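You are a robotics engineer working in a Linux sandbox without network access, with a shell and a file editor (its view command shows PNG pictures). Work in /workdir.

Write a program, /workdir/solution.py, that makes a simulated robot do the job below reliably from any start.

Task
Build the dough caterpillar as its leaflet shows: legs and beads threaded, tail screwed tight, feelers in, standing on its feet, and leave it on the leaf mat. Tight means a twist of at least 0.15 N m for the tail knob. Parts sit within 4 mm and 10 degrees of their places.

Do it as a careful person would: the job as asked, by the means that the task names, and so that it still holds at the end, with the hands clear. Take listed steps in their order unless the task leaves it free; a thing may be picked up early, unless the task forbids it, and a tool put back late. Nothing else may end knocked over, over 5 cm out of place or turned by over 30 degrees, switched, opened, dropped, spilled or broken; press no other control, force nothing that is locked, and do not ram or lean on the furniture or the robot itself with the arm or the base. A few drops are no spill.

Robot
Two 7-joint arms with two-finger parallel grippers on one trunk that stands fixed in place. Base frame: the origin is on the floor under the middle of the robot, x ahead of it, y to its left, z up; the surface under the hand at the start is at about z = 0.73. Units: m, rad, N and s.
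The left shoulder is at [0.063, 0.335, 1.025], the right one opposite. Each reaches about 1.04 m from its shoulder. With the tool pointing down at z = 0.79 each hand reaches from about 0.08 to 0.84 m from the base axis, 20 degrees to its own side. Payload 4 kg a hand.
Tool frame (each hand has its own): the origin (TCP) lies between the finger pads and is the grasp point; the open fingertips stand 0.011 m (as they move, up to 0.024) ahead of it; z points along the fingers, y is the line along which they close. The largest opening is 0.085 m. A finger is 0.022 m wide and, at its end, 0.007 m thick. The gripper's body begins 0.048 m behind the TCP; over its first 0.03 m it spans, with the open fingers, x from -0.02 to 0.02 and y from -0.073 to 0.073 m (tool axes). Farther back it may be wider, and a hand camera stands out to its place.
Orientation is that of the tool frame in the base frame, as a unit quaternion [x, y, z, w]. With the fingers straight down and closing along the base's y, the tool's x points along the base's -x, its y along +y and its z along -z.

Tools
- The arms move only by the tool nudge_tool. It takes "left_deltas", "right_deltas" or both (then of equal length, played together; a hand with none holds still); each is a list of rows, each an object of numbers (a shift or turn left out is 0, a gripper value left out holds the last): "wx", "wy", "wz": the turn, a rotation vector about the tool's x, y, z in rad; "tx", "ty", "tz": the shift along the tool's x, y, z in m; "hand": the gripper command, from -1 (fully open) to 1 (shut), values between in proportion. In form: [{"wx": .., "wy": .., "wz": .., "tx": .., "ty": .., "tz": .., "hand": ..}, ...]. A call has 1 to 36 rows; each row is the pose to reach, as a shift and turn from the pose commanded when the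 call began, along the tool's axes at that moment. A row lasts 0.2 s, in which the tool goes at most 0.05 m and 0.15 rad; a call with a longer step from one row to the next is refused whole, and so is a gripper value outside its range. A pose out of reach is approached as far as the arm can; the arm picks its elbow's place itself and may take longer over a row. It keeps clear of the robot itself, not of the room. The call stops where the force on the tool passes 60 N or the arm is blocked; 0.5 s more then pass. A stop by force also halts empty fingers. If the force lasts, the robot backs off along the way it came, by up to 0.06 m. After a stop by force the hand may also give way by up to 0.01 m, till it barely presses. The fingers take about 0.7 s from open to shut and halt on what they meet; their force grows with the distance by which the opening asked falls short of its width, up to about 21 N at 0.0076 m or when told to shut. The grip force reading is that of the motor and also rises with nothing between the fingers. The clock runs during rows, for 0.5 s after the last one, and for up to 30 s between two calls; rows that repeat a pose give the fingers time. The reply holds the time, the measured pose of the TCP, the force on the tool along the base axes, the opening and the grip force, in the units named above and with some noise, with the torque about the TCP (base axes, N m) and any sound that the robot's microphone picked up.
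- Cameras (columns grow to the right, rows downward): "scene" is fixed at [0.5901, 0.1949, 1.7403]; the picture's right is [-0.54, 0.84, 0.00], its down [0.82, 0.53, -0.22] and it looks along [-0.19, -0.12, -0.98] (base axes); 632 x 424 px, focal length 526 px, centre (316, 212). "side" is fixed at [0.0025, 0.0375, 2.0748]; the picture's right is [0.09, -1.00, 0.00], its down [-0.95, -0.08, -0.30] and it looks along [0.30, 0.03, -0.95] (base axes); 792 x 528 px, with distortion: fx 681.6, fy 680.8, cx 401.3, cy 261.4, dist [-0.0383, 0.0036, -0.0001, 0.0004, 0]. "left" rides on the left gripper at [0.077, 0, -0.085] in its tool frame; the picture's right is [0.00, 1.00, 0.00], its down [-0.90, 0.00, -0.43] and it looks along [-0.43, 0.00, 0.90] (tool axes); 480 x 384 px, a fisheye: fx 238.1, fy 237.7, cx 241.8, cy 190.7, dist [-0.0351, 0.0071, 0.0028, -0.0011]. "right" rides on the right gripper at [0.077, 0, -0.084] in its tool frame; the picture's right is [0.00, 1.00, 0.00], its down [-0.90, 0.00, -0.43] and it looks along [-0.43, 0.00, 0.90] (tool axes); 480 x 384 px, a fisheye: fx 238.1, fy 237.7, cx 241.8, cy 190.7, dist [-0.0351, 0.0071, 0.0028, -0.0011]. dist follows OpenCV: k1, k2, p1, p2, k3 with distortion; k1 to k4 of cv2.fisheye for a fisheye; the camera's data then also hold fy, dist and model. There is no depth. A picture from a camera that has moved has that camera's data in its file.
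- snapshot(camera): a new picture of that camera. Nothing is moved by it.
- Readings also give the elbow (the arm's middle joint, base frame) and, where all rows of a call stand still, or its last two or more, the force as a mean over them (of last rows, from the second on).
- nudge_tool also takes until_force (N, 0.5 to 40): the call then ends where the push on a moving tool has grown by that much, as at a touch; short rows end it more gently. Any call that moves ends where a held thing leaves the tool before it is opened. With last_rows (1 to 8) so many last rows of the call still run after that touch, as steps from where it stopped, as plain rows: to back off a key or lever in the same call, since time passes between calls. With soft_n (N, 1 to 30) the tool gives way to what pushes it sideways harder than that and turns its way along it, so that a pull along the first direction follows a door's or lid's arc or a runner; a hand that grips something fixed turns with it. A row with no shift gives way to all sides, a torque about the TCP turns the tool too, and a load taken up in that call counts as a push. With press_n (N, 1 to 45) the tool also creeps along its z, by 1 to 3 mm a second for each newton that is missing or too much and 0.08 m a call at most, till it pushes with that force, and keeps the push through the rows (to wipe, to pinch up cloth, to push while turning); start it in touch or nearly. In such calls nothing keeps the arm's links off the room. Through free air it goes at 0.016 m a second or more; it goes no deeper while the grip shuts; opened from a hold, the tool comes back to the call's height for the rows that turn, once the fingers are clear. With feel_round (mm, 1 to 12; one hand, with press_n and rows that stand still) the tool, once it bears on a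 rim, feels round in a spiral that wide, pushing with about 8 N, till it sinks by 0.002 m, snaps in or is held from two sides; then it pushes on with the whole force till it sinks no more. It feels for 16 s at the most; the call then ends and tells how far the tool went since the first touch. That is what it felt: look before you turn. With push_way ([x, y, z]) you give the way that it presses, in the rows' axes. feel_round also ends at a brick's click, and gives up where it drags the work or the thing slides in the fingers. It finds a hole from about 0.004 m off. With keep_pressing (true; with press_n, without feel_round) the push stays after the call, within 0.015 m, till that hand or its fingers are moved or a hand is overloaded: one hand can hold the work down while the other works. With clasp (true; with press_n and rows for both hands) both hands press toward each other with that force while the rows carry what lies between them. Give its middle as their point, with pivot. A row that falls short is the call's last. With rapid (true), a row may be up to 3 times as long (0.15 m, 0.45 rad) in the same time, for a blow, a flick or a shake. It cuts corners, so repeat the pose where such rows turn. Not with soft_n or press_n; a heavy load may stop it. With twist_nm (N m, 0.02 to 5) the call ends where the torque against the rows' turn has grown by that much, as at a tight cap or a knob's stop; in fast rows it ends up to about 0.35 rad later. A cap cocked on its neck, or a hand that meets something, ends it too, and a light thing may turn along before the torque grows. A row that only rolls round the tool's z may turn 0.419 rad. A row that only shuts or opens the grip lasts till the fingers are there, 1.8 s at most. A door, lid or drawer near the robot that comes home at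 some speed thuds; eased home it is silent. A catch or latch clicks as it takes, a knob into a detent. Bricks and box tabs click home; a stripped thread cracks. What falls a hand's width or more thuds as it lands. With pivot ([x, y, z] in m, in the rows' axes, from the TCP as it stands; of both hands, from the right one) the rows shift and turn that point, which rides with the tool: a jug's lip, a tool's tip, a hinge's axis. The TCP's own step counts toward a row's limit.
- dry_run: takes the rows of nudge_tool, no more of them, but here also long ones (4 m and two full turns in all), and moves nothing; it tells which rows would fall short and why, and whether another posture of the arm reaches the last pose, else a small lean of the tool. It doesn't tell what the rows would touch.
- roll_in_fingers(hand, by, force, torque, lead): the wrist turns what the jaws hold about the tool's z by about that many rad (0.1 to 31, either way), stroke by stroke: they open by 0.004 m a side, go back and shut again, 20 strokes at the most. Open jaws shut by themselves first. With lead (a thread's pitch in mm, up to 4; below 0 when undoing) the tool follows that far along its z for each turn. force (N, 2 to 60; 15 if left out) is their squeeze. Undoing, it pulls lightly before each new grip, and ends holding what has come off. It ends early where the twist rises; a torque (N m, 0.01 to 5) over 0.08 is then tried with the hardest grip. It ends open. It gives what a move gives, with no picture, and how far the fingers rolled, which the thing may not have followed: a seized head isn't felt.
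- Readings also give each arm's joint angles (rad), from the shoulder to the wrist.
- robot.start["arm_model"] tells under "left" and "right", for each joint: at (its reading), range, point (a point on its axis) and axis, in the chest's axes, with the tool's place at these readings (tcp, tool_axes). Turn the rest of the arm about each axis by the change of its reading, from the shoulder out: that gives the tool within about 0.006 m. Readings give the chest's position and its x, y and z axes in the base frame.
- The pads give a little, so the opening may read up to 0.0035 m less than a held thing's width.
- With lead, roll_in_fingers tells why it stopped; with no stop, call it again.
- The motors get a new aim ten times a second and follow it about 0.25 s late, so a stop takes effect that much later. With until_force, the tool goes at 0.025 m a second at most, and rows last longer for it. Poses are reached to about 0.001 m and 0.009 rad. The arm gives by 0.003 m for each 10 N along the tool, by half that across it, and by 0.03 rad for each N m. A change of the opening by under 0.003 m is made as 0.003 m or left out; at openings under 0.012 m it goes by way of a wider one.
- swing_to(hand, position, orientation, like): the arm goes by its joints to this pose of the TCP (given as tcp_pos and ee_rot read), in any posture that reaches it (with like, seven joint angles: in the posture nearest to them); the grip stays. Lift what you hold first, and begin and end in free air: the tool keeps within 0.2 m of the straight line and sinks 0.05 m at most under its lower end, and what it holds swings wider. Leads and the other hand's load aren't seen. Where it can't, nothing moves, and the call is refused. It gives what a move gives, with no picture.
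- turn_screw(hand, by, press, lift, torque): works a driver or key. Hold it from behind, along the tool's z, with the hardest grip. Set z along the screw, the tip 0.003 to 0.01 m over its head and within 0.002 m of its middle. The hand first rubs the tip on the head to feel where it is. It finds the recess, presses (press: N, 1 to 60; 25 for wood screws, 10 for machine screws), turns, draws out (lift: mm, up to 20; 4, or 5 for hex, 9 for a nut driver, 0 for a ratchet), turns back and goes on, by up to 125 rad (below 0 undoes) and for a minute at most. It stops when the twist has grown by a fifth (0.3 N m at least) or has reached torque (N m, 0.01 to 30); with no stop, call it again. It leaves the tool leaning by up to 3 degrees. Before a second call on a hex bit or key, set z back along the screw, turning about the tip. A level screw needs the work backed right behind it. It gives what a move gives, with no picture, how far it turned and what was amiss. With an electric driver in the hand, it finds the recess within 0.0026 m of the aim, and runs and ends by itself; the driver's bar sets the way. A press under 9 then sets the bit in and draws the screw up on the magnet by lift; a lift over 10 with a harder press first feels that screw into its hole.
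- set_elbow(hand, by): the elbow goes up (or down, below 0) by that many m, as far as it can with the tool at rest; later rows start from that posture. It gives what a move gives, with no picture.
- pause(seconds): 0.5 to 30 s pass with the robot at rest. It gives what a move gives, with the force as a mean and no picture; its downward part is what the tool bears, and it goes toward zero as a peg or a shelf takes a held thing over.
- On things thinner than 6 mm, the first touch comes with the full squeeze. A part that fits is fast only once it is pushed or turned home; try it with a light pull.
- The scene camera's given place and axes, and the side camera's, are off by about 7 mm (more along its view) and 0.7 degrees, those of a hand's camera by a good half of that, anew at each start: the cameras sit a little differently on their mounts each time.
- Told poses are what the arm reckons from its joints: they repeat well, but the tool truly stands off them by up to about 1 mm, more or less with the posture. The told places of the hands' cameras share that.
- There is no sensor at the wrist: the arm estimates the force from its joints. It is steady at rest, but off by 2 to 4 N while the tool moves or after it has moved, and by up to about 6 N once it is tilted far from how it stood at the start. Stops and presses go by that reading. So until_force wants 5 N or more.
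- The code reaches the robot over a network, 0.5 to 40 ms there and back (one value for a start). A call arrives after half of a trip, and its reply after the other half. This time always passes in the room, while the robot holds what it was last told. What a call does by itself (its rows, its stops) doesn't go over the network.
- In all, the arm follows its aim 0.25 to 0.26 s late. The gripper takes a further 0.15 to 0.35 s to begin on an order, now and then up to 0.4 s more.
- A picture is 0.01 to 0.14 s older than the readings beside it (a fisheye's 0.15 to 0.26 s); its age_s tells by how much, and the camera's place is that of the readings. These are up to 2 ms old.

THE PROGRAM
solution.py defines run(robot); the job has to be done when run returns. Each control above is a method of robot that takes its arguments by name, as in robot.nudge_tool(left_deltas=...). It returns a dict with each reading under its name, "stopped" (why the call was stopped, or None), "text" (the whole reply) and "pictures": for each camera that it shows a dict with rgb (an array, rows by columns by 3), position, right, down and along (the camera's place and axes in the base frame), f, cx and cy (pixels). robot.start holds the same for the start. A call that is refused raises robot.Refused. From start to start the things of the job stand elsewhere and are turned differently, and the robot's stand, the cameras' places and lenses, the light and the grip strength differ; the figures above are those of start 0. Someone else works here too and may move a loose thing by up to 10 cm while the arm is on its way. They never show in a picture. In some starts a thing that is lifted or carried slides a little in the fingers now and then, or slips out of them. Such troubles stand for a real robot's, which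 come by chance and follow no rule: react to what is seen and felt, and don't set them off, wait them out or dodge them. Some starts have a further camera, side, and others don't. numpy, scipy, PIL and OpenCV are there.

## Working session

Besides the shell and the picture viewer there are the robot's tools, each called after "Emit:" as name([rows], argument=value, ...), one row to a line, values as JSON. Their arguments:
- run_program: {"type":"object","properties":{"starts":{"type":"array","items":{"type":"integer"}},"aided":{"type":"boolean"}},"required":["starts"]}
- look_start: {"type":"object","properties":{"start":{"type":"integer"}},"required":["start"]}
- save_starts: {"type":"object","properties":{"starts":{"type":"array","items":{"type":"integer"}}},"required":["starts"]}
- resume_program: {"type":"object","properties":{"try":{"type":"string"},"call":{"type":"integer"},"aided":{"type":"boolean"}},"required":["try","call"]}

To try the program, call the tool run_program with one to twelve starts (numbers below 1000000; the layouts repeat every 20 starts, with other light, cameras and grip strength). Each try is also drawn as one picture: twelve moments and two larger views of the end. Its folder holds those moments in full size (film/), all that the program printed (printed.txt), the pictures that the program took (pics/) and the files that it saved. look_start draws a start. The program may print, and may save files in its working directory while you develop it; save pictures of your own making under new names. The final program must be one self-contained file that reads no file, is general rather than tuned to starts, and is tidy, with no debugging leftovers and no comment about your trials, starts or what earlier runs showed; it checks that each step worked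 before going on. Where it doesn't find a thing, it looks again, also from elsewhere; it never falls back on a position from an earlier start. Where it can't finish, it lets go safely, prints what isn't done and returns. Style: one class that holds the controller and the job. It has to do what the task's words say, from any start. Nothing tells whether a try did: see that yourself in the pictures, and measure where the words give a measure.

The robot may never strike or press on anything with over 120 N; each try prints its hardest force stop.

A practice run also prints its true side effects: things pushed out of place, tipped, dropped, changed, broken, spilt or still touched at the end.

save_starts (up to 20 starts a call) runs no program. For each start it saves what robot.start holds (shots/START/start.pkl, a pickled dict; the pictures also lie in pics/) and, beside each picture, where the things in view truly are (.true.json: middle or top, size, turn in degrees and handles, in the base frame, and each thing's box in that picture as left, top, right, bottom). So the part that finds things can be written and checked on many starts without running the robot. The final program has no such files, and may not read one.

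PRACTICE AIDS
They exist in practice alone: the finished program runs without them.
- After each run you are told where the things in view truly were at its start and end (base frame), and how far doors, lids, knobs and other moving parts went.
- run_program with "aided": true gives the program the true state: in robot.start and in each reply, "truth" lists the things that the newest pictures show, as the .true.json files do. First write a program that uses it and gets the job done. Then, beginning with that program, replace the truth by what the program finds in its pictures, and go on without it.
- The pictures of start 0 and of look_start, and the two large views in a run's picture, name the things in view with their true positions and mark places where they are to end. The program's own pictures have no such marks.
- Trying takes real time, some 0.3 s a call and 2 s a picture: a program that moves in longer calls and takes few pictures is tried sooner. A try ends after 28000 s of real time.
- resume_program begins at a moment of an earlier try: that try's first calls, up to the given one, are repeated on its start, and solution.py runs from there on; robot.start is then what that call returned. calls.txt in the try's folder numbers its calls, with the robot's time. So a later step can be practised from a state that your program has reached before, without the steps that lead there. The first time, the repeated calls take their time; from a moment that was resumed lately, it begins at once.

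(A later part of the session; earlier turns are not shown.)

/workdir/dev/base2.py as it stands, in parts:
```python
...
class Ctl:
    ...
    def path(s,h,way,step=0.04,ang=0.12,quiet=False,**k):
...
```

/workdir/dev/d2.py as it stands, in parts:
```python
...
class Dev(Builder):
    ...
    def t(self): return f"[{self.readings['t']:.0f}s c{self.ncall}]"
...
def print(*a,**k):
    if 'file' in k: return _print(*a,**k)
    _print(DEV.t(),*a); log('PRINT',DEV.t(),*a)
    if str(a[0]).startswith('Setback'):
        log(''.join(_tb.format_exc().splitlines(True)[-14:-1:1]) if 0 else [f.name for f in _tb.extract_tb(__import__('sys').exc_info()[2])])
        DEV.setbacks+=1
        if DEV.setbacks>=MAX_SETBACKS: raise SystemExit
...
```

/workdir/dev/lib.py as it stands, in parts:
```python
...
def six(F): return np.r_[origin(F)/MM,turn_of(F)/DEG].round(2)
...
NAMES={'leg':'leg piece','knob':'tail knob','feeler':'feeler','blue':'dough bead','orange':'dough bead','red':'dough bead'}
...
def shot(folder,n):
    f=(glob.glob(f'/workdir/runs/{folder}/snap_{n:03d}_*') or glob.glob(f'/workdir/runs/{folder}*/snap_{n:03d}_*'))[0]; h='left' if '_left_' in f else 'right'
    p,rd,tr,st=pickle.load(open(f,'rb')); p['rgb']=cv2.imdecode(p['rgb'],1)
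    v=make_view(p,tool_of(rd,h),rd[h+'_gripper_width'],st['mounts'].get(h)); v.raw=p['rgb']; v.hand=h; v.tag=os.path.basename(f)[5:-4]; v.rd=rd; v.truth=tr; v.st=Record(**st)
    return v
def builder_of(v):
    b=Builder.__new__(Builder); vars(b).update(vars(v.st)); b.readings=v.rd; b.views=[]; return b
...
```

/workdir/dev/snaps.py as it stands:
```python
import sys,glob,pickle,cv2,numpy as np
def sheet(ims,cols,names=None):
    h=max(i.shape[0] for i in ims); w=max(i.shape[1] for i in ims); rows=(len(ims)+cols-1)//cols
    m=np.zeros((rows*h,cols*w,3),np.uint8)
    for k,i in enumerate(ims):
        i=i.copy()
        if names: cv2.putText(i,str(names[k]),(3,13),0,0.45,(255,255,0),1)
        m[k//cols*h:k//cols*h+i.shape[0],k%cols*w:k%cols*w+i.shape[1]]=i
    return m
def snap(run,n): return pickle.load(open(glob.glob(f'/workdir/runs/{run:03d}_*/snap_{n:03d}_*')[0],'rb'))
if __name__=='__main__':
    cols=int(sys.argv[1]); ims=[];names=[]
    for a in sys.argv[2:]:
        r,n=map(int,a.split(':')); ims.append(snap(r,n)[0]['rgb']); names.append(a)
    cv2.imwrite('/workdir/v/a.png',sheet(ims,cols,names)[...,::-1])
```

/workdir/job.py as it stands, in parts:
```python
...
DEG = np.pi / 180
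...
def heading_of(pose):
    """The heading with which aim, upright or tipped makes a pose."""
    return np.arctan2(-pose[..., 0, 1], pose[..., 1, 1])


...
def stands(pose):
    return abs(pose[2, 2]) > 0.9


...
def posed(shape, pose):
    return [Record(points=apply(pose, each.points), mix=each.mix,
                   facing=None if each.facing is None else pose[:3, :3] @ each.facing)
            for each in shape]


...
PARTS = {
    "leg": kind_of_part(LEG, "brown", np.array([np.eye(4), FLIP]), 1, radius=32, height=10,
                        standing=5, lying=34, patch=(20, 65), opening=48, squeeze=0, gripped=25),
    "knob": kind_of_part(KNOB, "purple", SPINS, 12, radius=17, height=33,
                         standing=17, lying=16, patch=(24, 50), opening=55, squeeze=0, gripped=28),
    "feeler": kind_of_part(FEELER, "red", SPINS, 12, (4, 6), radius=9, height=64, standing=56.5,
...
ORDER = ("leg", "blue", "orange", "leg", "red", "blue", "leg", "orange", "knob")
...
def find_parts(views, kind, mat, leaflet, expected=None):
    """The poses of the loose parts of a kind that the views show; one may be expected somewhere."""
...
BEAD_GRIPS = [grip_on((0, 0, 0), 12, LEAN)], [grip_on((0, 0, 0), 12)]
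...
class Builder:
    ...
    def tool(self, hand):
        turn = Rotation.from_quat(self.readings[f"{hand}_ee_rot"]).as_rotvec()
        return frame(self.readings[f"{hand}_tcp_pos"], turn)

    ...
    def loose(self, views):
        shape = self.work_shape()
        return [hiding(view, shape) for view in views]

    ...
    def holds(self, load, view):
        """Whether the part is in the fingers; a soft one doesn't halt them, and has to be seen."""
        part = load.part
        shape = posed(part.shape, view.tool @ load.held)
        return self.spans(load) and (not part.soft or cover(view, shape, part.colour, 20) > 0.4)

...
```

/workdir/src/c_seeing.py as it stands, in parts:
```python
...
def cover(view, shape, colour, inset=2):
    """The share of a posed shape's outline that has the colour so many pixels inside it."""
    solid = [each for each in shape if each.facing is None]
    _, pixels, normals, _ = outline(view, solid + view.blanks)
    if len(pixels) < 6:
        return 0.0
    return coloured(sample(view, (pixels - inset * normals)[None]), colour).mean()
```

```bash
cd /workdir; sed -n 261,500p src/f_control.py
```

```text
            self.count += any(is_there(self.views[:2], part, moved(place, lift * UP))
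                              for lift in lifts)

    def work_shape(self):
        """All that is put together so far, as it stands."""
        return posed(body_shape(self.count), self.body) + [
            each for hole in self.feelers for each in posed(FEELER, self.feeler_place(hole))]

    def loose(self, views):
        shape = self.work_shape()
        return [hiding(view, shape) for view in views]

    def feeler_place(self, hole):
        mouth = self.body @ frame(HOLES[hole], (0, -np.pi / 2, 0))
        return mouth @ upright((STICK - HOLE_DEPTH) * UP, np.pi / 2)

    # -------------------------------------------------------------- taking and carrying

    def surroundings(self, hand):
        """What a hand has to keep clear of, but for the work itself."""
        x, y, _ = LOOKOUTS[other(hand)][0]
        other_arm = [obstacle(x, y, (CLEAR + 0.04, 2), 0.1), obstacle((0.1, x), y, (1.36, 2), 0.06)]
        return (find_obstacles(self.loose(self.views)) + other_arm
                + [self.leaflet, obstacle((0, 1), (SIDE, 2), (0, 2))]
                + [obstacle(*origin(self.feeler_place(hole))[:2], (0, LYING + 0.066), 7.5 * MM)
                   for hole in self.feelers])

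    def work_obstacles(self):
        (x, y, z), tail = apply(self.body, np.outer((0, TOPS[-1]), UP))
        if not stands(self.body):
            return [obstacle((x, tail[0]), (y, tail[1]), (0, z + 0.027), 0.03)]
        return [obstacle(x, y, (0, z + TOPS[self.count]), 0.04),
                obstacle(x, y, (0, z + ROD_TIP), 0.015)]

    def plan(self, errand, poses):
        """The easiest way to run an errand with one of the loose parts at those poses.

        A straight grip is liked better than a leaning one, and a new grasp better than one that
        closes along the same line as one that has failed.
        """
        part, ends = PARTS[errand.kind], errand.ends
        takes = [(pose @ same, grip)
                 for pose, same, grip in product(poses, part.symmetries, errand.grips)
                 if workable(pose @ same @ grip) and any(map(workable, ends @ grip))]
        if not takes:
            return Record(cost=np.inf, toll=0, pose=poses[0])
        parts, grips = (np.array(column) for column in zip(*takes))
        grasps, plans = parts @ grips, []
        costs = 2 * (1 + grips[:, 2, 2]) + sum(
            3 * (apart(grasps, failed) < 0.03) * (grasps[:, :3, 1] @ failed[:3, 1]) ** 2
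            for failed in self.tried[-3:])
        for hand in HANDS:
            arm, around = self.arms[hand], self.surroundings(hand)
            everything = around + self.work_obstacles()
            joints, reach = foresee(arm, self.joints(hand).repeat(len(parts), axis=0),
                                    [overhead(grasps), moved(grasps, HOVER * UP), grasps],
                                    part.opening, everything, parts)
            choices = product(np.argsort(costs + reach)[:12], range(len(ends)), (0, 1))
            take, end, high = np.transpose([(take, end, high) for take, end, high in choices
                                            if workable(ends[end] @ grips[take])])
            over = ends[end] @ grips[take]
            lifted = at_height(grasps[take], np.where(high, CLEAR, grasps[take, 2, 3] + LIFT))
            away = (origin(lifted) - origin(over)) * (1, 1, 0)
            beside = moved(over, unit(away) * np.minimum(norm(away, axis=1), 0.13)[:, None])
            route = [lifted, at_height(beside, lifted[:, 2, 3]), beside]
            joints, carry = foresee(arm, joints[take], route, part.gripped, everything, parts[take])
            joints, lower = foresee(arm, joints, [over, moved(over, -errand.depth * UP)],
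                                    part.gripped, around, parts[take])
            leave = 4 * follow(arm, joints, overhead(over)).strain ** 2
            total = ((costs + reach)[take] + carry + np.maximum(lower, leave) + 0.5 * high
                     + errand.tolls[end])
            best = np.argmin(total)
            plans.append(Record(cost=total[best], toll=errand.tolls[end[best]], hand=hand, part=part,
                                pose=parts[take[best]], grip=grips[take[best]], end=ends[end[best]],
                                route=[poses[best] for poses in route]))
        return min(plans, key=lambda plan: plan.cost)

    def fetch(self, errand, poses):
        """Picks up one of the loose parts, in a way that suits the errand. Returns the load."""
        kind, part = errand.kind, PARTS[errand.kind]
        for _ in range(3):
            load = self.plan(errand, poses)
            if load.cost >= load.toll + RECKLESS:
                raise RuntimeError(f"there is no safe way to take the {kind}")
            hand = load.hand
            if other(hand) not in self.resting:
                self.go_to_lookout(other(hand))
            self.tried.append(load.pose @ load.grip)
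            self.travel(hand, moved(load.pose @ load.grip, HOVER * UP))
            self.grip(hand, part.opening)
            views = self.loose([self.look(hand)])
            poses = find_parts(views, kind, self.mat, self.leaflet, load.pose)
            if not poses:
                self.mistaken.append(load.pose)
                raise RuntimeError(f"the {kind} is no longer where it was")
            for pose in poses:
                same = min(pose @ part.symmetries, key=lambda each: difference(each, load.pose)[1])
                if np.all(difference(same, load.pose) < np.array([15 * MM, 20 * DEG])):
                    load.pose = same
                    return self.pick_up(load, views)
        raise RuntimeError(f"the {kind} isn't found the same twice")

    def pick_up(self, load, views):
        hand, part = load.hand, load.part
        load.pose, _ = fit_loose(views, part, part.shape, load.pose, 2, 8, (8, 5, 3, 2, 2))
        self.move(hand, moved(load.pose @ load.grip, 0.04 * UP))
        self.ease_in(hand, load.pose @ load.grip)
        near = self.loose([self.look(hand)])   # from here a neighbour may hide the part
        pose, _ = fit_loose(views + near, part, part.shape, load.pose, 1, 4, (4, 3, 2, 2))
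        if fit(near, part.shape, pose, (1, 1, 0.5, 0.1, 0.1, 1), (3, 2))[1] > 0.35:
            load.pose = pose
            self.move(hand, pose @ load.grip, speed=0.02)
        self.grip(hand, part.squeeze - part.soft * 0.5 * MM * min(self.weak, 5))
        if self.grip_force(hand) < 0.55 or not self.spans(load):
            self.weak += 1
            raise RuntimeError(f"the {hand} hand doesn't get hold of its part")
        load.held = placed(inv(load.grip), origin(inv(self.tool(hand)) @ load.pose) * (1, 0, 1))
        return load

    def grip_force(self, hand):
        """The mean force of the fingers, once they have come to rest."""
        forces = []
        for _ in range(4):
            self.call("pause", seconds=0.5)
            forces.append(self.readings[f"{hand}_finger_force"])
        return np.mean(forces[1:])

    def spans(self, load):
        return 0 < self.opening(load.hand) - load.part.gripped < 8 * MM

    def holds(self, load, view):
        """Whether the part is in the fingers; a soft one doesn't halt them, and has to be seen."""
        part = load.part
        shape = posed(part.shape, view.tool @ load.held)
        return self.spans(load) and (not part.soft or cover(view, shape, part.colour, 20) > 0.4)

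    def look_at_load(self, load, shape=None):
        """Notes how the part sits in the fingers; returns the view of all else."""
        view = self.look(load.hand)
        if not self.holds(load, view):
            raise RuntimeError(f"the {load.hand} hand has lost its part")
        shape, near, held = shape or load.part.shape, from_tool(view), load.held
        roll, tilt = load.part.sway
        steady, score = fit([near], shape, held, (0.2, 0.2, 0.2, roll, 0.5, 0.3), (3 * roll, 3, 2, 2),
                            held[:3, :3])
        fits = [fit([near], shape, held @ frame(turn=pitch * held[1, :3]), (1, 0.5, 3, roll, tilt, 1),
                    (14, 8, 5, 3, 2, 2), held[:3, :3])
                for pitch in np.array([0, -4, 4, -8, 8]) / 3 * tilt * DEG]
        load.held, _ = max(fits + [(steady, score + 0.08)],
                           key=lambda found: evidence(near, shape, *found))
        return hiding(view, posed(shape, view.tool @ load.held))

    def look_from_both_sides(self, load):
        """Two views from beside the load's end, the first from the side that the hand is on."""
        over = load.end @ inv(load.held)
        side = np.copysign(0.05, (inv(over) @ self.aims[load.hand])[1, 3])
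        views = []
        for shift in (side, -side):
            self.move(load.hand, load.end @ inv(load.held) @ frame((0, shift, 0)), speed=0.1)
            views.append(self.look_at_load(load))
        return views

    def deliver(self, load, placing):
        """Carries the load to its end and places it; where that fails, it is put back."""
        try:
            self.move(load.hand, *load.route, speed=0.15)
            placing(load)
            self.tried, self.weak = [], 0
        except RuntimeError:
            if self.holds(load, self.look(load.hand)):
                tool = self.aims[load.hand]
                end = load.end @ load.grip
                if apart(tool, end) < 0.08:
                    self.move(load.hand, at_height(tool, end[2, 3]), *load.route[:0:-1], speed=0.1)
                self.move(load.hand, load.route[0], speed=0.1)
                self.set_down(load, load.pose)
            raise

    def set_down(self, load, pose):
        end = pose @ inv(load.held)
        self.move(load.hand, at_height(end, self.aims[load.hand][2, 3]), moved(end, 0.012 * UP),
                  speed=0.1)
        self.move(load.hand, moved(end, 0.5 * MM * UP), until_force=6)

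    def find_loose(self, kind):
        """The loose parts of a kind. Mistaken places are passed over until nothing else is found."""
        mistaken, self.mistaken = self.mistaken, []
        poses = self.search(f"loose {kind}", lambda views: [
            pose for pose in find_parts(self.loose(views), kind, self.mat, self.leaflet)
            if all(apart(pose, place) > 15 * MM for place in mistaken)])
        self.mistaken = mistaken
        return poses

    def spare_places(self, kind, poses):
        """The poses in which a part can be put by; one that lies may also be laid another way."""
        part = PARTS[kind]
        ways = [] if kind == "feeler" else [frame(part.standing * UP)]
        if not all(map(stands, poses)):
            ways += [tipped(part.lying * UP, heading * DEG) for heading in (-90, -135, 180)]
        things = find_obstacles(self.loose(self.views)) + self.work_obstacles()
        places = []
        for x, y in SPARE_SPOTS:
            spot = self.mat @ frame((x, y, 0))
            point = origin(spot)
            if all(norm((np.clip(point, each.low, each.high) - point)[:2]) > each.radius + 0.04
                   for each in things):
                spot = at_height(spot, MAT_TOP if on_mat(self.mat, point[None]) else TABLE)
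                places += [spot @ way for way in ways]
        return places

    def hemmed_in(self, load):
        return (load.cost > load.toll + AWKWARD and stands(self.body)
                and apart(load.pose, self.body) < 0.16)

    def put_by(self, errand, poses):
        """Takes a part to a spare place; where the work is in the way, that is moved first."""
        def stand(load):
            self.look_at_load(load)
            self.set_down(load, moved(load.end, -errand.depth * UP))

        load = self.plan(errand, poses)
        away = np.copysign(0.09, self.body[1, 3] - load.pose[1, 3])
        if self.hemmed_in(load) and self.move_work(moved(self.body, (0, away, 0))):
            self.survey()
        self.deliver(self.fetch(errand, poses), stand)

    def bring(self, errand, grips, placing):
        """Runs an errand, unless the part had better be put by first, with one of those grips."""
        kind, poses = errand.kind, self.find_loose(errand.kind)
        load, places = self.plan(errand, poses), self.spare_places(kind, poses)
        if load.cost > EASY and places:
            tolls = [self.plan(errand, [place]).cost for place in places]
            aside = errand_aside(places, kind, grips, tolls)
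            if self.hemmed_in(load) or self.plan(aside, poses).cost < load.cost:
                return self.put_by(aside, poses)
        self.deliver(self.fetch(errand, poses), placing)
```

```bash
cd /workdir; cat src/g_job.py src/z_run.py
```

```text
    # -------------------------------------------------------------- the standing rod

    def work_spot(self):
        """Where the work stands: feet away from the robot till the legs are on, then to the right."""
        return self.mat @ upright((*WORK_SPOT, HEAD_BACK), -np.pi / 2 * (self.count >= LEGS_ON))

    def tail_place(self):
        """The knob's pose on the rod, as far as it is screwed on."""
        return moved(PLACES[-1], (THREAD - self.turned) * PITCH / (2 * np.pi) * UP)

    def find_top(self, views):
        """Corrects the head's place by the tip of its rod, or by the knob on it."""
        if self.count == len(ORDER):
            top, shape = self.tail_place(), KNOB
        else:
            colour = "pale" if ORDER[self.count] == "knob" else "wood"
            top = frame((0, 0, ROD_TIP))
            shape = posed(rod(TOPS[self.count] / MM + 2, colour), inv(top))
        seen, score = fit(views, shape, self.body @ top, (3, 3, 1, 0.3, 0.3, 0.3))
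        if score < 0.35:
            raise RuntimeError("the rod isn't where it was")
        self.body = moved(self.body, (origin(seen) - origin(self.body @ top)) * (1, 1, 0))

    def on_head(self, heading):
        """The tool's pose when it grips the standing head with that heading."""
        return upright(origin(self.body), heading) @ HEAD_GRIP

    def face_work(self, hand, grasp):
        """Brings a hand near a grasp from the side and corrects the work's place. Returns the view."""
        self.travel(hand, grasp @ STAND_OFF)
        view = self.look(hand)
        slack = (1, 3, 0.5, 0.1, 0.1, 3 if self.count else 0.1)
        self.body, score = fit([view], body_shape(self.count), self.body, slack,
                               axes=level_axes(grasp))
        if score < 0.45:
            raise RuntimeError("the head isn't where it was")
        return view

    def find_turn(self, hand):
        """Finds how the head is turned about its rod; holes that don't show face elsewhere."""
        view = self.face_work(hand, self.on_head(FACING[hand]))
        fits = [fit([view], MOUTHS, guess, (0.1, 0.1, 0.7, 0.1, 0.1, 4), (4, 2, 2))
                for guess in upright(origin(self.body), np.arange(-40, 41, 5) * DEG)]
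        body, score = max(fits, key=lambda found: evidence(view, MOUTHS, *found))
        self.body = upright(origin(self.body), heading_of(body) if score > 0.65 else 65 * DEG)

    def take_from_side(self, hand, grip, name):
        """Grips the standing work by its head or its toes."""
        self.face_work(hand, self.body @ grip)
        self.move(hand, self.body @ grip @ frame((0, 0, -0.04)), speed=0.1)
        self.ease_in(hand, self.body @ grip)
        self.close_on(hand, name)

    def take_top(self, hand):
        """Grips the leg or the knob that is uppermost on the standing rod. Returns the grip."""
        kind = ORDER[self.count - 1]
        grip = (self.tail_place() @ KNOB_GRIP if kind == "knob"
                else PLACES[self.count - 1] @ LEG_GRIPS[1][1])
        over = moved(grip, 0.06 * UP)
        self.travel(hand, self.body @ over)
        self.grip(hand, PARTS[kind].opening + 7 * MM)
        self.find_top([self.look(hand)])
        self.move(hand, self.body @ over)
        self.ease_in(hand, self.body @ grip)
        self.close_on(hand, kind)
        return grip

    def close_on(self, hand, name):
        width, openings, enough = HOLDS[name]
        for opening in openings:
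            self.grip(hand, opening * MM)
            if self.readings[f"{hand}_finger_force"] > enough:
                break
        if not -3.5 < self.opening(hand) / MM - width < 5:
            raise RuntimeError(f"the fingers missed the {name}")

    def shift_work(self, hand, grip, goal, lift=4 * MM):
        """Brings the gripped work to another place on the mat, just clear of it."""
        start, end = self.aims[hand], at_height(goal @ grip, self.aims[hand][2, 3])
        self.move(hand, moved(start, lift * UP), speed=0.02)
        self.move(hand, moved(end, lift * UP), speed=0.04, spin=0.4)
        self.move(hand, end, speed=0.01)
        self.body = goal

    def move_work(self, goal):
        """Takes the standing work by its head to another place, if there is room for a hand."""
        self.rest()
        most = 45 if self.count else 165    # farther round, the feet are in the fingers' way
        headings = heading_of(self.body) + np.arange(-most, most + 1, 15) * DEG
        grasps = self.on_head(headings)
        ends = goal @ inv(self.body) @ grasps
        route = [overhead(grasps @ STAND_OFF), grasps @ STAND_OFF, grasps,
                 ends, ends @ STAND_OFF, overhead(ends @ STAND_OFF)]
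        cost, hand, heading = min(
            (cost, hand, heading) for hand in HANDS for cost, heading in zip(
                foresee(self.arms[hand], self.joints(hand).repeat(len(grasps), axis=0), route,
                        WIDE, self.surroundings(hand))[1], headings))
        if cost < AWKWARD:
            self.squared, grip = False, inv(self.body) @ self.on_head(heading)
            self.take_from_side(hand, grip, "head")
            self.shift_work(hand, grip, goal)
        return cost < AWKWARD

    def set_head(self):
        """Brings the work to its spot, or turns it there, until it is seen to stand right."""
        spot = self.work_spot()
        if not self.count:
            self.find_turn("left" if self.body[1, 3] > 0 else "right")
        distance, angle = difference(self.body, spot)
        if distance < 0.02 and angle < 12 * DEG:
            self.squared = True
        elif distance < 0.02 and self.count == LEGS_ON:
            self.shift_work("left", self.take_top("left"), placed(spot, origin(self.body)), 0)
        elif not self.move_work(spot):
            self.squared = angle < 45 * DEG

    # -------------------------------------------------------------- legs and beads

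    def to_rod(self, grips):
        """The errand that brings the next part onto the rod."""
        kind = ORDER[self.count]
        height = ROD_TIP + PARTS[kind].standing + 10 * MM
        depth = height - PLACES[self.count, 2, 3]
        return errand_to([self.body @ frame(height * UP)], depth, kind, grips)

    def sinks(self, load, level):
        """Lowers the part; tells whether it got to that level, or was halted or slid instead."""
        rest = (self.aims[load.hand] @ load.held)[2, 3] - level
        self.move(load.hand, moved(self.aims[load.hand], -rest * UP), speed=0.012, until_force=6)
        self.look_at_load(load)
        return (self.tool(load.hand) @ load.held)[2, 3] < level + 3 * MM

    def feel_onto_rod(self, load, depths):
        """Finds the rod's tip and lowers the part, by stages, so many mm past it."""
        hand = load.hand
        self.find_top(self.look_from_both_sides(load))
        tip = origin(self.body) + (ROD_TIP + load.part.standing) * UP
        for x, y, turn in PROBES:
            spot = upright(tip + np.array([x, y, 0]) * MM, heading_of(load.end) + turn * DEG)
            self.move(hand, moved(spot @ inv(load.held), 8 * MM * UP), speed=0.05)
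            self.look_at_load(load)
            start = spot @ inv(load.held)
            self.move(hand, moved(start, 4 * MM * UP), speed=0.02)
            if all(self.sinks(load, tip[2] - depth * MM) for depth in depths):
                return
            self.move(hand, at_height(self.aims[hand], start[2, 3] + 8 * MM), speed=0.03)
        raise RuntimeError("the part doesn't go onto the rod")

    def thread(self):
        """Threads the next leg or bead and takes it down to the one before."""
        kind, place = ORDER[self.count], (self.body @ PLACES[self.count])[2, 3]
        leaning, straight = LEG_GRIPS if kind == "leg" else BEAD_GRIPS
        high_up = (PLACES[self.count] @ straight[0])[2, 3] > ROD_TIP - ROD_ROOM

        def lower(load):
            hand = load.hand
            self.feel_onto_rod(load, (6, 27))
            for _ in range(3):
                rest = (self.aims[hand] @ load.held)[2, 3] - place - 1.5 * MM
                if rest > 3 * MM:
                    self.move(hand, moved(self.aims[hand], -rest * UP), until_force=8)

        self.bring(self.to_rod(leaning + straight if high_up else leaning), leaning + straight, lower)

    # -------------------------------------------------------------- the tail

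    def put_on_knob(self):
        """Sets the knob on the rod's tip, at the start of the thread."""
        self.turned = 0.0
        self.bring(self.to_rod([KNOB_GRIP]), [KNOB_GRIP] + RIGHTING_GRIPS,
                   lambda load: self.feel_onto_rod(load, (7,)))

    def roll(self, hand, angle, sink=0.0):
        """Turns the tool about its own axis."""
        shares = np.linspace(0, 1, int(abs(angle) / 0.4) + 2)[1:]
        self.play(hand, np.outer(shares, (0, 0, sink, 0, 0, angle)))

    def run_knob_down(self, hand):
        """Screws the gripped knob on in long strokes, for as far as it surely runs freely."""
        while self.turned + STROKE < FREE_RUN:
            self.turned += STROKE
            self.roll(hand, STROKE, STROKE * PITCH / (2 * np.pi))
            self.grip(hand, 0.042)
            self.roll(hand, -STROKE)
            self.close_on(hand, "knob")

    def tighten_knob(self, hand):
        """Rolls the knob on until it has twice in a row held against the twist."""
        centred, held = self.aims[hand], 0
        for _ in range(8):
            self.call("roll_in_fingers", hand=hand, by=10, force=15, torque=TWIST, lead=PITCH / MM)
            text, tool = self.readings["text"], self.tool(hand)
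            if "hold nothing" in text:
                raise RuntimeError("the fingers lost the knob")
            held = held + 1 if "rose to the torque" in text else 0
            self.aims[hand] = tool
            height = max(tool[2, 3], (self.body @ PLACES[-1] @ KNOB_GRIP)[2, 3])
            self.move(hand, aim(origin(at_height(centred, height)), heading_of(tool)), speed=0.02)
            if held == 2:
                self.turned, self.tight = THREAD, True
                return
        raise RuntimeError("the knob doesn't get tight")

    def screw_tail(self):
        """The right hand holds the middle pair of legs while the left one screws the knob on."""
        self.take_from_side("right", TOE_GRIP, "toes")
        self.take_top("left")
        self.run_knob_down("left")
        self.tighten_knob("left")

    def lay_down(self):
        """Tips the caterpillar onto its feet by the knob, and slides it to the middle of the mat."""
        hand = "right"
        self.shift_work(hand, self.take_top(hand),
                        self.mat @ upright((0, WORK_SPOT[1], HEAD_BACK), -np.pi / 2))
        pinch, path = PLACES[-1, 2, 3] - 4.5 * MM, []
        for tilt in np.linspace(0, np.pi / 2, 31):
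            # It rolls over the rim of the head, then on the head itself, then on the first feet.
            cos, sin = np.cos(tilt), np.sin(tilt)
            height = 21 * cos + 17 * sin if tilt < 39 * DEG else max(27, 34 * sin - 21 * cos)
            head = np.array([22 * tilt, 0, height - 21]) * MM
            path.append(self.body @ grip_on(head + (pinch * sin, 0, pinch * cos), 17,
                                            -min(tilt, np.pi / 4)))
        self.move(hand, *path, speed=0.08, spin=0.3)
        slide = origin(self.final_place()) - origin(self.body @ frame(head))
        self.move(hand, moved(self.aims[hand], slide), speed=0.04)
        self.body = self.final_place()

    def final_place(self, heading=-np.pi / 2):
        """The head's pose when the caterpillar stands on the middle of the mat."""
        middle = tipped((LYING - MAT_TOP) * UP, heading)
        return self.mat @ middle @ frame((HEAD_BACK - TOPS[-1]) / 2 * UP)

    def carry_onto_mat(self):
        """Takes the caterpillar by its middle pair of legs and stands it on the mat again."""
        hand = "left" if (self.body @ WAIST)[1, 3] > 0 else "right"
        grips = WAIST @ frame(turn=(0, -np.pi / 2, 0)) @ aim(14 * MM * UP, np.array([0, np.pi]))
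        grip = min(grips, key=lambda grip: difference(self.body @ grip, self.aims[hand])[1])
        goal = min(map(self.final_place, (-np.pi / 2, np.pi / 2)),
                   key=lambda goal: difference(goal, self.body)[1])
        self.travel(hand, moved(self.body @ grip, 0.08 * UP))
        self.grip(hand, 0.065)
        self.find_holes([self.look(hand)])
        self.move(hand, moved(self.body @ grip, 0.04 * UP))
        self.ease_in(hand, self.body @ grip)
        self.close_on(hand, "waist")
        self.shift_work(hand, grip, goal, 15 * MM)

    # -------------------------------------------------------------- the feelers

    def find_holes(self, views):
        """Corrects the lying head's place by close views, and its roll by the holes that show."""
        body, score = fit(views, body_shape(self.count), self.body, (3, 3, 0.7, 0.1, 0.1, 1))
        if score < 0.35:
            raise RuntimeError("the caterpillar isn't where it was")
        axes = body[:3, :3]
        body, _ = fit(views, HEAD, body, (0.5, 0.5, 0.5, 0.1, 0.1, 6), axes=axes)
        self.body, _ = fit(views, MOUTHS, body, (0.3, 0.3, 1, 0.1, 0.1, 3), (4, 3, 2, 2), axes)

    def add_feeler(self):
        """Puts a feeler into a free hole, the nearer one first."""
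        hole = min({0, 1} - set(self.feelers), key=lambda hole: self.feeler_place(hole)[0, 3])

        def insert(load):
            hand = load.hand
            spin = frame(turn=turn_of(inv(self.feeler_place(hole)) @ load.end))
            self.find_holes(self.look_from_both_sides(load))
            place, foot = self.feeler_place(hole) @ spin, frame(-STICK * UP)
            down = -place[:3, 2]
            for x, y, _ in PROBES:
                ready = place @ frame((x * MM, y * MM, HOLE_DEPTH + 5 * MM))
                self.move(hand, ready @ inv(load.held), speed=0.05)
                self.look_at_load(load)
                self.move(hand, ready @ inv(load.held), speed=0.02)
                self.move(hand, moved(self.aims[hand], 12 * MM * down), speed=0.01, until_force=5)
                self.look_at_load(load, feeler(45))   # the rest of the stick should be in the hole
                *aside, rest = origin(inv(place @ foot) @ self.tool(hand) @ load.held @ foot)
                if norm(aside) < 6 * MM and rest < HOLE_DEPTH - 4 * MM:
                    self.move(hand, moved(self.aims[hand], rest * down), speed=0.01, until_force=5)
                    return
                self.move(hand, moved(self.aims[hand], -0.014 * down), speed=0.03)
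            raise RuntimeError("the feeler doesn't go into its hole")

        errand = errand_to([self.feeler_place(hole) @ frame(2 * HOLE_DEPTH * UP)], 2 * HOLE_DEPTH,
                           "feeler", FEELER_GRIPS)
        self.bring(errand, FEELER_GRIPS, insert)

    # -------------------------------------------------------------- the job

    def steps_left(self):
        """What is still to be done, in order, each with the method that does it."""
        upright_yet = self.body is None or stands(self.body)
        astray = not upright_yet and not on_mat(
            self.mat, apply(self.body, np.outer((0, TOPS[-1] - 0.01), UP)), 0.035)
        askew = not self.squared or difference(self.body, self.work_spot())[1] > 45 * DEG
        steps = [(askew and not self.tight, "setting up the head", self.set_head),
                 (self.count < len(ORDER) - 1, "threading the legs and beads", self.thread),
                 (self.count < len(ORDER), "putting on the tail knob", self.put_on_knob),
                 (not self.tight, "screwing the tail tight", self.screw_tail),
                 (upright_yet, "standing it on its feet", self.lay_down),
                 (astray, "bringing it onto the mat", self.carry_onto_mat),
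                 (len(self.feelers) < 2, "putting in the feelers", self.add_feeler)]
        return [(name, step) for due, name, step in steps if due]

    def build(self):
        for _ in range(ATTEMPTS):
            try:
                self.survey()
                if not self.steps_left():
                    print("The caterpillar is built and stands on the mat.")
                    return
                self.steps_left()[0][1]()
            except RuntimeError as setback:
                print(f"Setback: {setback}.")
                self.squared = False
        try:
            self.rest()
        except RuntimeError as setback:
            print(f"Setback: {setback}.")
        print("Not done:", ", ".join(name for name, _ in self.steps_left()))


def run(robot):
    Builder(robot).build()
```

```bash
cd /workdir; cat dev/mk.py dev/d2.py dev/lib.py dev/lg.sh; cat dev/t9.py
```

```text
import sys,glob
src=''.join(open(f).read() for f in sorted(glob.glob('/workdir/src/[a-y]_*.py')))
args=sys.argv[1:]
if not args: src+=open('/workdir/src/z_run.py').read()
for f in args:
    if f.endswith('.pkl'): src+='\nRESUME='+repr(open(f,'rb').read())+'\n'
    elif f.endswith('.py'): src+='\n\n'+open(f).read()
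    else: src+='\n'+f+'\n'
open('/workdir/solution.py','w').write(src)
compile(src,'solution.py','exec')
import pickle as _pk, time as _time, inspect as _insp, traceback as _tb
_LOG=open('log.txt','w')
np.set_printoptions(precision=2,suppress=True,linewidth=220)
def _six(F): return np.r_[origin(F)/MM,turn_of(F)/DEG].round(1)
def log(*a): print(*a,file=_LOG,flush=True)
def _callers(n=3):
    names=[f.function for f in _insp.stack(0)[2:9] if not f.function.startswith('<') and f.function not in('look','call','play','move','wrapped')]
    return '<'.join(names[:n])
_fit=fit
def fit(views,shape,guess,slack,*a,**k):
    pose,score=_fit(views,shape,guess,slack,*a,**k)
    c=_insp.currentframe().f_back.f_code.co_name
    if c in('pick_up','find_top','face_work','find_holes'):
        log(f'      fit {c} score {score:.2f} shift {(origin(pose)-origin(guess))/MM} turn {turn_of(pose@inv(guess))/DEG} -> {origin(pose)/MM}')
    if c=='look_at_load' and slack[0]<0.5: DEV.steady=score
    return pose,score
_is=is_there
def is_there(views,part,pose):
    p,score=_fit(views,part.shape,pose,(1,1,2,1,1,2),(3,2)); cov=[cover(v,posed(part.shape,p),part.colour) for v in views]
    r=_is(views,part,pose)
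    if r or score>0.3 or min(cov)>0.3: log(f'      is_there {part.colour} z {pose[2,3]:.3f} score {score:.2f} cover {np.array(cov)} dz {(p[2,3]-pose[2,3])/MM:.1f} {r}')
    return r
_hf=has_feeler
def has_feeler(views,place):
    pose,score=_fit(views,feeler(34),place,(4,4,2,8,8,.1)); r=_hf(views,place)
    if score>0.25: log(f'      has_feeler score {score:.2f} off {origin(inv(place)@pose)/MM} cover {np.array([cover(v,posed(FEELER[:1],pose),"red") for v in views])} {r}')
    return r
_fp=find_parts
def find_parts(views,kind,*a):
    r=_fp(views,kind,*a); log(f'      find_parts {kind} {len(views)} views:',[(_six(p)[:2].tolist(),round(heading_of(p)/DEG),'up' if stands(p) else 'LYING') for p in r]); return r
class Dev(Builder):
    n=0; ncall=0; weak=0
    def t(self): return f"[{self.readings['t']:.0f}s c{self.ncall}]"
    def call(self,name,**k):
        self.ncall+=1
        super().call(name,**k); r=self.readings
        if r['stopped'] or name not in('nudge_tool','pause'):
            h=k.get('hand') or ('left' if 'left_deltas' in k else 'right')
            extra=[l for l in r['text'].split('\n') if l.startswith(('fingers','strokes','stopped','sound'))]
            log('     ',self.t(),name,_callers(2),h,r[h+'_tcp_pos'],'F',r[h+'_contact_force'],'w',r[h+'_gripper_width'],[e[:110] for e in extra])
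        if name=='set_elbow': log('      elbows',r['left_elbow'],r['right_elbow'])
        if r['left_elbow'][1]>0.392: log('      ELBOW',self.t(),_callers(2),r['left_elbow'])
        for l in r['text'].split('\n'):
            if 'sound' in l.lower() or 'heard' in l.lower(): log('      SOUND',self.t(),l)
    def play(self,hand,steps,**o):
        wanted=self.aims[hand]@frame(steps[-1][:3],steps[-1][3:])
        r=super().play(hand,steps,**o); e=inv(wanted)@self.tool(hand)
        if r=='done' and (norm(origin(e))>1.5*MM or norm(turn_of(e))>1*DEG): log('      off',self.t(),_callers(2),hand,_six(e),'q',self.joints(hand)[0])
        return r
    def grip(self,hand,opening):
        super().grip(hand,opening)
        if self.opening(hand)>opening+0.0005 and opening<0.08: log('      grip',self.t(),hand,_callers(1),round(opening,4),'->',self.opening(hand),self.readings[hand+'_finger_force'])
    def grip_force(self,hand):
        f=super().grip_force(hand); log('      force',self.t(),hand,round(f,2),self.opening(hand)); return f
    def state(self): return {k:v for k,v in vars(self).items() if k not in('robot','views','readings')}
    def look(self,hand):
        self.call("pause", seconds=0.5)
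        r=self.robot.snapshot(camera=hand); p=r['pictures'][hand]; tag=_callers(2); self.ncall+=1
        q=dict(p); q['rgb']=cv2.imencode('.png',p['rgb'])[1]
        _pk.dump((q,{k:v for k,v in self.readings.items() if k!='pictures'},r.get('truth'),self.state()),open(f'snap_{self.n:03d}_{hand}_{tag.replace("<","-")}.pkl','wb'))
        log(f'    look {self.n}',self.t(),hand,tag); self.n+=1; self.truth=r.get('truth')
        return make_view(p, self.tool(hand), self.opening(hand), self.mounts.get(hand))
    def look_at_load(self,load,*a):
        before=load.held; v=super().look_at_load(load,*a); self.last_load=load
        log('      held %.2f'%self.steady,_six(load.grip@load.held),'change',_six(inv(before)@load.held),'w',self.opening(load.hand),self.true_off(self.tool(load.hand)@load.held,load.part)); return v
    def true_off(self,pose,part):
        if not self.truth: return ''
        c=(pose@frame({'brown':(0.01,0,0)}.get(part.colour,(0,0,-0.0215) if part is PARTS['feeler'] else (0,0,0))))[:3,3]
        t=min((t for t in self.truth if 'centre' in t),key=lambda t:norm(np.array(t['centre'])-c))
        return f"true-est {(np.array(t['centre'])-c)/MM} tilt {t.get('tilt')} yaw {t['yaw']} vs {heading_of(pose)/DEG:.0f}"
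    def plan(self,errand,poses):
        p=super().plan(errand,poses); G=p.pose@p.grip
        log(f"    plan {errand.kind} {p.hand} cost {p.cost:.1f} toll {p.toll:.1f} from {origin(p.pose)[:2]/MM} heading {heading_of(G)/DEG:.0f} lean {np.arccos(-G[2,2])/DEG:.0f} to {origin(p.end)/MM} heading {heading_of(p.end@p.grip)/DEG:.0f} {'high' if p.route[0][2,3]>1 else ''}"); return p
    def find_turn(self,hand):
        super().find_turn(hand); log('      turn',round(heading_of(self.body)/DEG,1),[(t['centre'],t['yaw']) for t in self.truth or [] if 'head' in t['name']])
    def survey(self):
        super().survey()
        log('SURVEY',self.t(),_time.strftime('%H:%M:%S'),'count',self.count,'body',origin(self.body)/MM,round(heading_of(self.body)/DEG,1),'squared',self.squared,'tight',self.tight,'feelers',self.feelers,'mat',_six(self.mat)[[0,1,5]],'leaflet',round((self.leaflet.low[1]+self.leaflet.high[1])/2,3),'next',[n for n,_ in self.steps_left()[:1]])
        if self.count>=7 and self.truth: log('        truth',[(t['name'][:5],[round(c*1000) for c in t['centre']],t['yaw'],t.get('tilt',0)) for t in self.truth if 'centre' in t and any(k in t['name'] for k in('head','leg','knob'))])
        self.surveys=getattr(self,'surveys',0)+1; key=(self.count,self.squared,self.tight,len(self.feelers),stands(self.body))
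        self.same=self.same+1 if key==getattr(self,'key',0) else 0; self.key=key
        if self.same>MAX_SAME: _print('stuck'); raise SystemExit
        _pk.dump(self.state(),open(f'state_{self.ncall:04d}.pkl','wb'))
_print=print
def print(*a,**k):
    if 'file' in k: return _print(*a,**k)
    _print(DEV.t(),*a); log('PRINT',DEV.t(),*a)
    if str(a[0]).startswith('Setback'):
        log(''.join(_tb.format_exc().splitlines(True)[-14:-1:1]) if 0 else [f.name for f in _tb.extract_tb(__import__('sys').exc_info()[2])])
        DEV.setbacks+=1
        if DEV.setbacks>=MAX_SETBACKS: raise SystemExit
MAX_SETBACKS=14
MAX_SAME=5
RESUME=None
def run(robot):
    global DEV
    if RESUME and robot.start['t']>1:
        state=_pk.loads(RESUME); DEV=Dev.__new__(Dev); vars(DEV).update(state); DEV.robot=robot; DEV.readings=robot.start; DEV.views=[]
    else: DEV=Dev(robot)
    DEV.setbacks=0; DEV.truth=None
    try: DEV.build()
    except SystemExit: _print('given up')
    log('END',DEV.t(),_time.strftime('%H:%M:%S'))
import sys,glob,pickle,json,os,time
sys.path.insert(0,'/workdir/dev')
src=''.join(open(f).read() for f in sorted(glob.glob('/workdir/src/[a-y]_*.py')))
open(f'/workdir/job{os.getpid()}.tmp','w').write(src); os.replace(f'/workdir/job{os.getpid()}.tmp','/workdir/job.py')
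sys.path.insert(0,'/workdir')
from job import *
import job
from snaps import sheet,snap
np.set_printoptions(precision=4,suppress=True,linewidth=200)
def tool_of(rd,h): return frame(rd[h+'_tcp_pos'],Rotation.from_quat(rd[h+'_ee_rot']).as_rotvec())
def start_view(s,h,mount=None):
    st=pickle.load(open(f'/workdir/shots/{s}/start.pkl','rb'))
    v=make_view(st['pictures'][h],tool_of(st,h),st[h+'_gripper_width'],mount); v.raw=st['pictures'][h]['rgb']
    return v,json.load(open(f'/workdir/shots/{s}/pics/000_{h}.true.json'))['things']
def snap_view(run,n,mounts=None):
    f=glob.glob(f'/workdir/runs/{run:03d}_*/snap_{n:03d}_*')[0]; h='left' if '_left_' in f else 'right'
    p,rd,tr=pickle.load(open(f,'rb'))
    v=make_view(p,tool_of(rd,h),rd[h+'_gripper_width'],mounts[h] if mounts else None); v.raw=p['rgb']; v.hand=h; v.tag=os.path.basename(f)[5:-4]
    return v,tr
def colour_at(v,C):
    px=project(v,np.array([C+[.016*np.cos(a),.016*np.sin(a),.012] for a in range(6)]))
    c=sample(v,px[None]); return max(('blue','orange','red'),key=lambda k:coloured(c,k).sum())
def true_pose(t):
    C=np.array(t.get('centre',t.get('top'))); a=t['yaw']*DEG; n=t['name']
    if n=='leaf mat': return upright(C,a+np.pi/2)
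    if n=='leg piece': return upright(C-0.01*toward(a),a)
    if n=='caterpillar head': return upright([*C[:2],0.753],a)
    if n=='feeler': return upright(C+0.0215*UP,a)
    return upright(C,a)
def true_shape(v,t):
    n=t['name']
    if n=='dough bead': return PARTS[colour_at(v,np.array(t['centre']))].shape
    return {'leg piece':LEG,'caterpillar head':body_shape(0),'feeler':FEELER,'tail knob':KNOB}.get(n)
def draw(v,shape,zoom=4,hidden=None,crop=True,size=None,reach=2,gamma=0.8):
    pts,px,nm,mx=outline(v,shape+v.blanks)
    im=(255*(v.raw/255.)**gamma).astype('u1')
    if not len(px): return im
    off,w=edges(v,px,nm,mx,reach)
    lo=np.maximum(px.min(0)-12,0).astype(int) if crop else np.array([0,0]); hi=(px.max(0)+12).astype(int) if crop else np.array([480,384])
    im=im[lo[1]:hi[1],lo[0]:hi[0]]
    if size: zoom=size/max(im.shape[:2])
    im=cv2.resize(im,None,fx=zoom,fy=zoom,interpolation=cv2.INTER_CUBIC)
    for p,o,k in zip(px,off,w):
        q=((p-lo+0.5)*zoom-0.5); cv2.circle(im,tuple(np.round(q*8).astype(int)),9,(0,255,0) if k>.5 and abs(o)<1 else (255,0,255),-1,cv2.LINE_AA,3)
    return im
def show(ims,cols=4,names=None,out='/workdir/v/a.png'): cv2.imwrite(out,sheet(ims,cols,names)[...,::-1])
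def six(F): return np.r_[origin(F)/MM,turn_of(F)/DEG].round(2)
def run_view(folder,n,mounts):
    f=glob.glob(f'/workdir/runs/{folder}/snap_{n:03d}_*')[0]; h='left' if '_left_' in f else 'right'
    p,rd,tr=pickle.load(open(f,'rb'))
    v=make_view(p,tool_of(rd,h),rd[h+'_gripper_width'],mounts[h]); v.raw=p['rgb']; v.hand=h; v.tag=os.path.basename(f)[5:-4]; v.rd=rd
    return v,tr
MOUNTS=pickle.load(open('/workdir/v/mounts2.pkl','rb'))
NAMES={'leg':'leg piece','knob':'tail knob','feeler':'feeler','blue':'dough bead','orange':'dough bead','red':'dough bead'}
def yaw_of(p): return np.arctan2(p[1,0],p[0,0])
def shot(folder,n):
    f=(glob.glob(f'/workdir/runs/{folder}/snap_{n:03d}_*') or glob.glob(f'/workdir/runs/{folder}*/snap_{n:03d}_*'))[0]; h='left' if '_left_' in f else 'right'
    p,rd,tr,st=pickle.load(open(f,'rb')); p['rgb']=cv2.imdecode(p['rgb'],1)
    v=make_view(p,tool_of(rd,h),rd[h+'_gripper_width'],st['mounts'].get(h)); v.raw=p['rgb']; v.hand=h; v.tag=os.path.basename(f)[5:-4]; v.rd=rd; v.truth=tr; v.st=Record(**st)
    return v
def builder_of(v):
    b=Builder.__new__(Builder); vars(b).update(vars(v.st)); b.readings=v.rd; b.views=[]; return b
def raws(folder,ns,cols=4):
    vs=[shot(folder,n) for n in ns]; show([v.raw for v in vs],cols,[v.tag[:40] for v in vs])
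#!/bin/bash
# lg.sh folder fromcall tocall
python3 - "$@" <<'P'
import sys,re
f,a,b=sys.argv[1],int(sys.argv[2]),int(sys.argv[3]); c=0
for l in open(f'/workdir/runs/{f}/log.txt'):
    m=re.search(r's c(\d+)\]',l)
    if m: c=int(m.group(1))
    if a<=c<=b and not re.search(r'look \d+ .*(survey<|look_at_load)|is_there|swing_to|^\[.build',l):
        l=re.sub(r' +',' ',l.rstrip()).replace('the force on the tool changed by as much as was asked; the commanded pose now l','TOUCH').replace('; the commanded pose is now the measured one','')
        l=re.sub(r' mat \[.*?\] leaflet \S+| \d\d:\d\d:\d\d|tight False feelers \[\]','',l)
        print(l[:190])
P
exec(open('dev/t7.py').read().split("if __name__=='__main__':\n  for s in range(20):\n    b,tr=fake(s); b.body=b.work_spot(); items")[0])
class Stop(Exception): pass
def explain(b,p,depth):
    arm=b.arms[p.hand]; G=p.pose@p.grip; around=b.surroundings(p.hand); ev=around+b.work_obstacles(); over=p.end@p.grip
    q=b.joints(p.hand); out=f'    {p.hand} part {origin(p.pose)[:2].round(3)} grasp heading {heading_of(G)/DEG:.0f} end heading {heading_of(over)/DEG:.0f} cost {p.cost:.1f}:'
    for name,route,op,obs in (('reach',[overhead(G),moved(G,HOVER*UP),G],p.part.opening,ev),('carry',p.route,p.part.gripped,ev),('lower',[over,moved(over,-depth*UP)],p.part.gripped,around)):
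        route=[r[None] for r in route]; q2,base=foresee(arm,q,route,op,[],p.pose[None]); qq=q; st=0
        for r in route: m=follow(arm,qq,r); qq=m.joints; st=max(st,m.strain[0])
        out+=f'\n       {name} base {base[0]:.1f} strain {st:.2f} q {qq[0].round(1)}'
        for o in obs:
            c=foresee(arm,q,route,op,[o],p.pose[None])[1][0]-base[0]
            if c>0.15: out+=f' [{o.low[:2].round(2)} z{o.high[2]:.2f} r{o.radius:.3f}: {c:.1f} gap {15*(1-np.sqrt(c/3)):.0f}]'
        q=q2
    print(out)

def trial(s,drop=None,verbose=True):
    b,tr=fake(s); b.body=b.work_spot(); items=items_of(s,tr)
    ly=([t['centre'][1] for t in tr if 'leaflet' in t['name']]+[0.06])[0]
    b.leaflet=obstacle((0.645,2),(ly-0.22,ly+0.22),(0,0.995),slope=0.72)
    job.find_obstacles=lambda v:[obstacle(*c[:2],(0,TABLE+PARTS[k].standing+PARTS[k].lying),PARTS[k].radius) for k,p,c in items]
    out=[]; t0=time.time()
    def fetch(e,poses):
        b.p=b.plan(e,poses); b.kind=e.kind
        if b.p.cost-b.p.toll>verbose: print(s,'count',b.count); explain(b,b.p,e.depth)
        raise Stop
    def shift(h,g,goal): b.body=goal; out.append(f'SHIFT{h[0]}{heading_of(g)/DEG:.0f}')
    b.take_from_side=lambda *a:None; b.shift_work=shift; b.survey=b.rest=lambda:None; b.tried=[]
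    t=[t for t in tr if 'head' in t['name']][0]; b.body=upright([*t['centre'][:2],STANDING],t['yaw']*DEG); out.append(str(b.move_work(b.work_spot()))[0]); b.body=b.work_spot()
    b.fetch=fetch; b.find_loose=lambda kind:[p for k,p,c in items if k==kind]
    while len(b.feelers)<2 and len(out)<22:
        try: (b.thread if b.count<8 else b.put_on_knob if b.count<9 else b.add_feeler)()
        except Stop: pass
        b.holder=None
        if b.count<9: b.body=b.work_spot()
        p=b.p; items[:]=[it for it in items if apart(it[1],p.pose)>1e-4]
        staged=p.end[2,3]<0.85 if b.count<9 else not stands(p.end)
        tag=''
        if drop and drop[0]==b.count:
            P=drop[1](b.kind); drop=None; tag=f'DROP({P[0,3]:.2f},{P[1,3]:.2f},{heading_of(P)/DEG:.0f}{"" if stands(P) else "L"})'
            items.append([b.kind,P,origin(P)+0.01*(b.kind=='leg')*P[:3,0]])
        elif staged: P=moved(p.end,-LIFT*UP); items.append([b.kind,P,origin(P)+(0.01*(b.kind=='leg'),0,0)]); tag='>'+'ACBD'[np.argmin([norm(origin(P)[:2]-origin(b.mat)[:2]-q) for q in SPARE_SPOTS])]+'L'*(not stands(P))
        elif b.count<9:
            b.count+=1
            if b.count==9: b.body=b.mat@tipped((0,0.122,0.034),-np.pi/2)
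        else: b.feelers.append(min({0,1}-set(b.feelers),key=lambda h:b.feeler_place(h)[0,3]))
        out.append(f"{b.kind[0].upper()}{p.hand[0]}{'/' if p.grip[2,2]>-.95 else '|'}{'H' if p.route[0][2,3]>1 else ''}{p.cost-p.toll:.1f}{tag}")
    print(s,' '.join(out),round(time.time()-t0),flush=True)
if __name__=='__main__':
    for s in map(int,sys.argv[1:]): trial(s,None,4.5)
```

```bash
cd /workdir; cat > dev/t61.py <<'E'
exec(open('dev/lib.py').read())
def views_of(folder,ns):
    return [shot(folder,n) for n in ns]
for folder,ns,kind in (('053_start35',(59,60),'leg'),('053_start35',(62,),'leg'),('053_start34',(134,135),'feeler'),('053_start38',(31,),'orange'),('053_start38',(53,),'orange'),('053_start3',(40,),'leg')):
    vs=views_of(folder,ns); b=builder_of(vs[0]); t0=time.time()
    r=find_parts(b.loose(vs),kind,b.mat,b.leaflet)
    print(folder,ns,[v.tag for v in vs],kind,round(time.time()-t0,1))
    print('   found',[(six(p)[:3].tolist(),round(heading_of(p)/DEG),stands(p)) for p in r])
    print('   truth',[(t['name'][:6],[round(c*1000) for c in t['centre']],t['yaw'],t.get('tilt')) for t in vs[0].truth if t['name']==NAMES[kind] and 'centre' in t])
E
python3 dev/t61.py
```

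```text
053_start35 (59, 60) ['059_left_survey-survey', '060_right_survey-survey'] leg 1.9
   found [([353.29, -226.56, 764.0], 27, np.False_), ([352.15, 127.67, 735.0], -33, np.True_)]
   truth [('leg pi', [361, 121, 735], -34.0, 0), ('leg pi', [353, -224, 754], -153.0, 90), ('leg pi', [500, 102, 779], 0.0, 0)]
053_start35 (62,) ['062_right_survey-survey'] leg 0.5
   found [([353.13, -226.45, 764.0], -154, np.False_), ([353.16, 123.23, 735.0], -34, np.True_)]
   truth [('leg pi', [361, 121, 735], -34.0, 0), ('leg pi', [353, -224, 754], -153.0, 90), ('leg pi', [500, 102, 779], 0.0, 0)]
053_start34 (134, 135) ['134_left_survey-survey', '135_right_survey-survey'] feeler 1.6
   found [([695.86, 105.92, 737.51], 107, np.False_)]
   truth [('feeler', [592, 162, 738], 100.0, 85), ('feeler', [526, 165, 803], 60.0, 1)]
053_start38 (31,) ['031_right_fetch-bring'] orange 0.0
   found []
   truth [('dough ', [493, 105, 802], 121.0, 0), ('dough ', [433, 305, 748], 67.0, 0), ('dough ', [323, -105, 748], 123.0, 0), ('dough ', [329, 172, 748], 111.0, 0), ('dough ', [462, -236, 748], 72.0, 0)]
053_start38 (53,) ['053_right_fetch-bring'] orange 0.0
   found []
   truth [('dough ', [493, 105, 802], 121.0, 0), ('dough ', [356, 82, 748], 39.0, 0), ('dough ', [323, -105, 748], 123.0, 0), ('dough ', [329, 172, 748], 111.0, 0), ('dough ', [462, -236, 748], 73.0, 0)]
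053_start3 (40,) ['040_right_fetch-put_by'] leg 0.4
   found []
   truth [('leg pi', [346, 119, 735], -33.0, 0), ('leg pi', [498, -17, 737], 0.0, 0), ('leg pi', [461, 396, 735], 145.0, 0)]
```

```bash
cd /workdir; cat > dev/t62.py <<'E'
exec(open('dev/lib.py').read())
# holds() on all look_at_load snaps with beads
import re
for folder in sorted(glob.glob('runs/053_start*')):
    folder=os.path.basename(folder); out=[]
    for f in sorted(glob.glob(f'runs/{folder}/snap_*look_at_load*'))+sorted(glob.glob(f'runs/{folder}/snap_*deliver-*')):
        n=int(os.path.basename(f)[5:8]); v=shot(folder,n); c=v.st.count
        if c>=9 or ORDER[c] in('leg','knob'): continue
        part=PARTS[ORDER[c]]; w=v.rd[v.hand+'_gripper_width']
        best=max(cover(v,posed(part.shape,v.tool@inv(g[0])),part.colour,20) for g in BEAD_GRIPS)
        out.append(f'{n}:{best:.1f}' if best<0.8 else '.')
    print(folder,' '.join(out))
E
python3 dev/t62.py
```

```text
053_start12 . . . . . .
053_start25 . . . . . . . . . . . . . . . . . . . . 22:0.6 46:0.0
053_start27 . . . . . . . . . . . . . . . . .
053_start3 . . . . . . . . . .
053_start34 . . . . . . . . . . . . . . . . . . . . . . . . . .
053_start35 . . . . . . . . . .
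053_start36 . . . . . . . . . . . . . . . .
053_start37 . . . . . . . . . . . . . . . . . . . . . . . . .
053_start38 . . . . . 38:0.8 . . . . . . . . . . . . . . .
053_start39 . . . . . . . . . . . . . . .
053_start6 . . . . . . . . . . . . . . . . . . . . 96:0.8 97:0.8 98:0.8 99:0.8 100:0.8
053_start9 . . . . . . . . . . . . . . . . . . . . . . . . .
```

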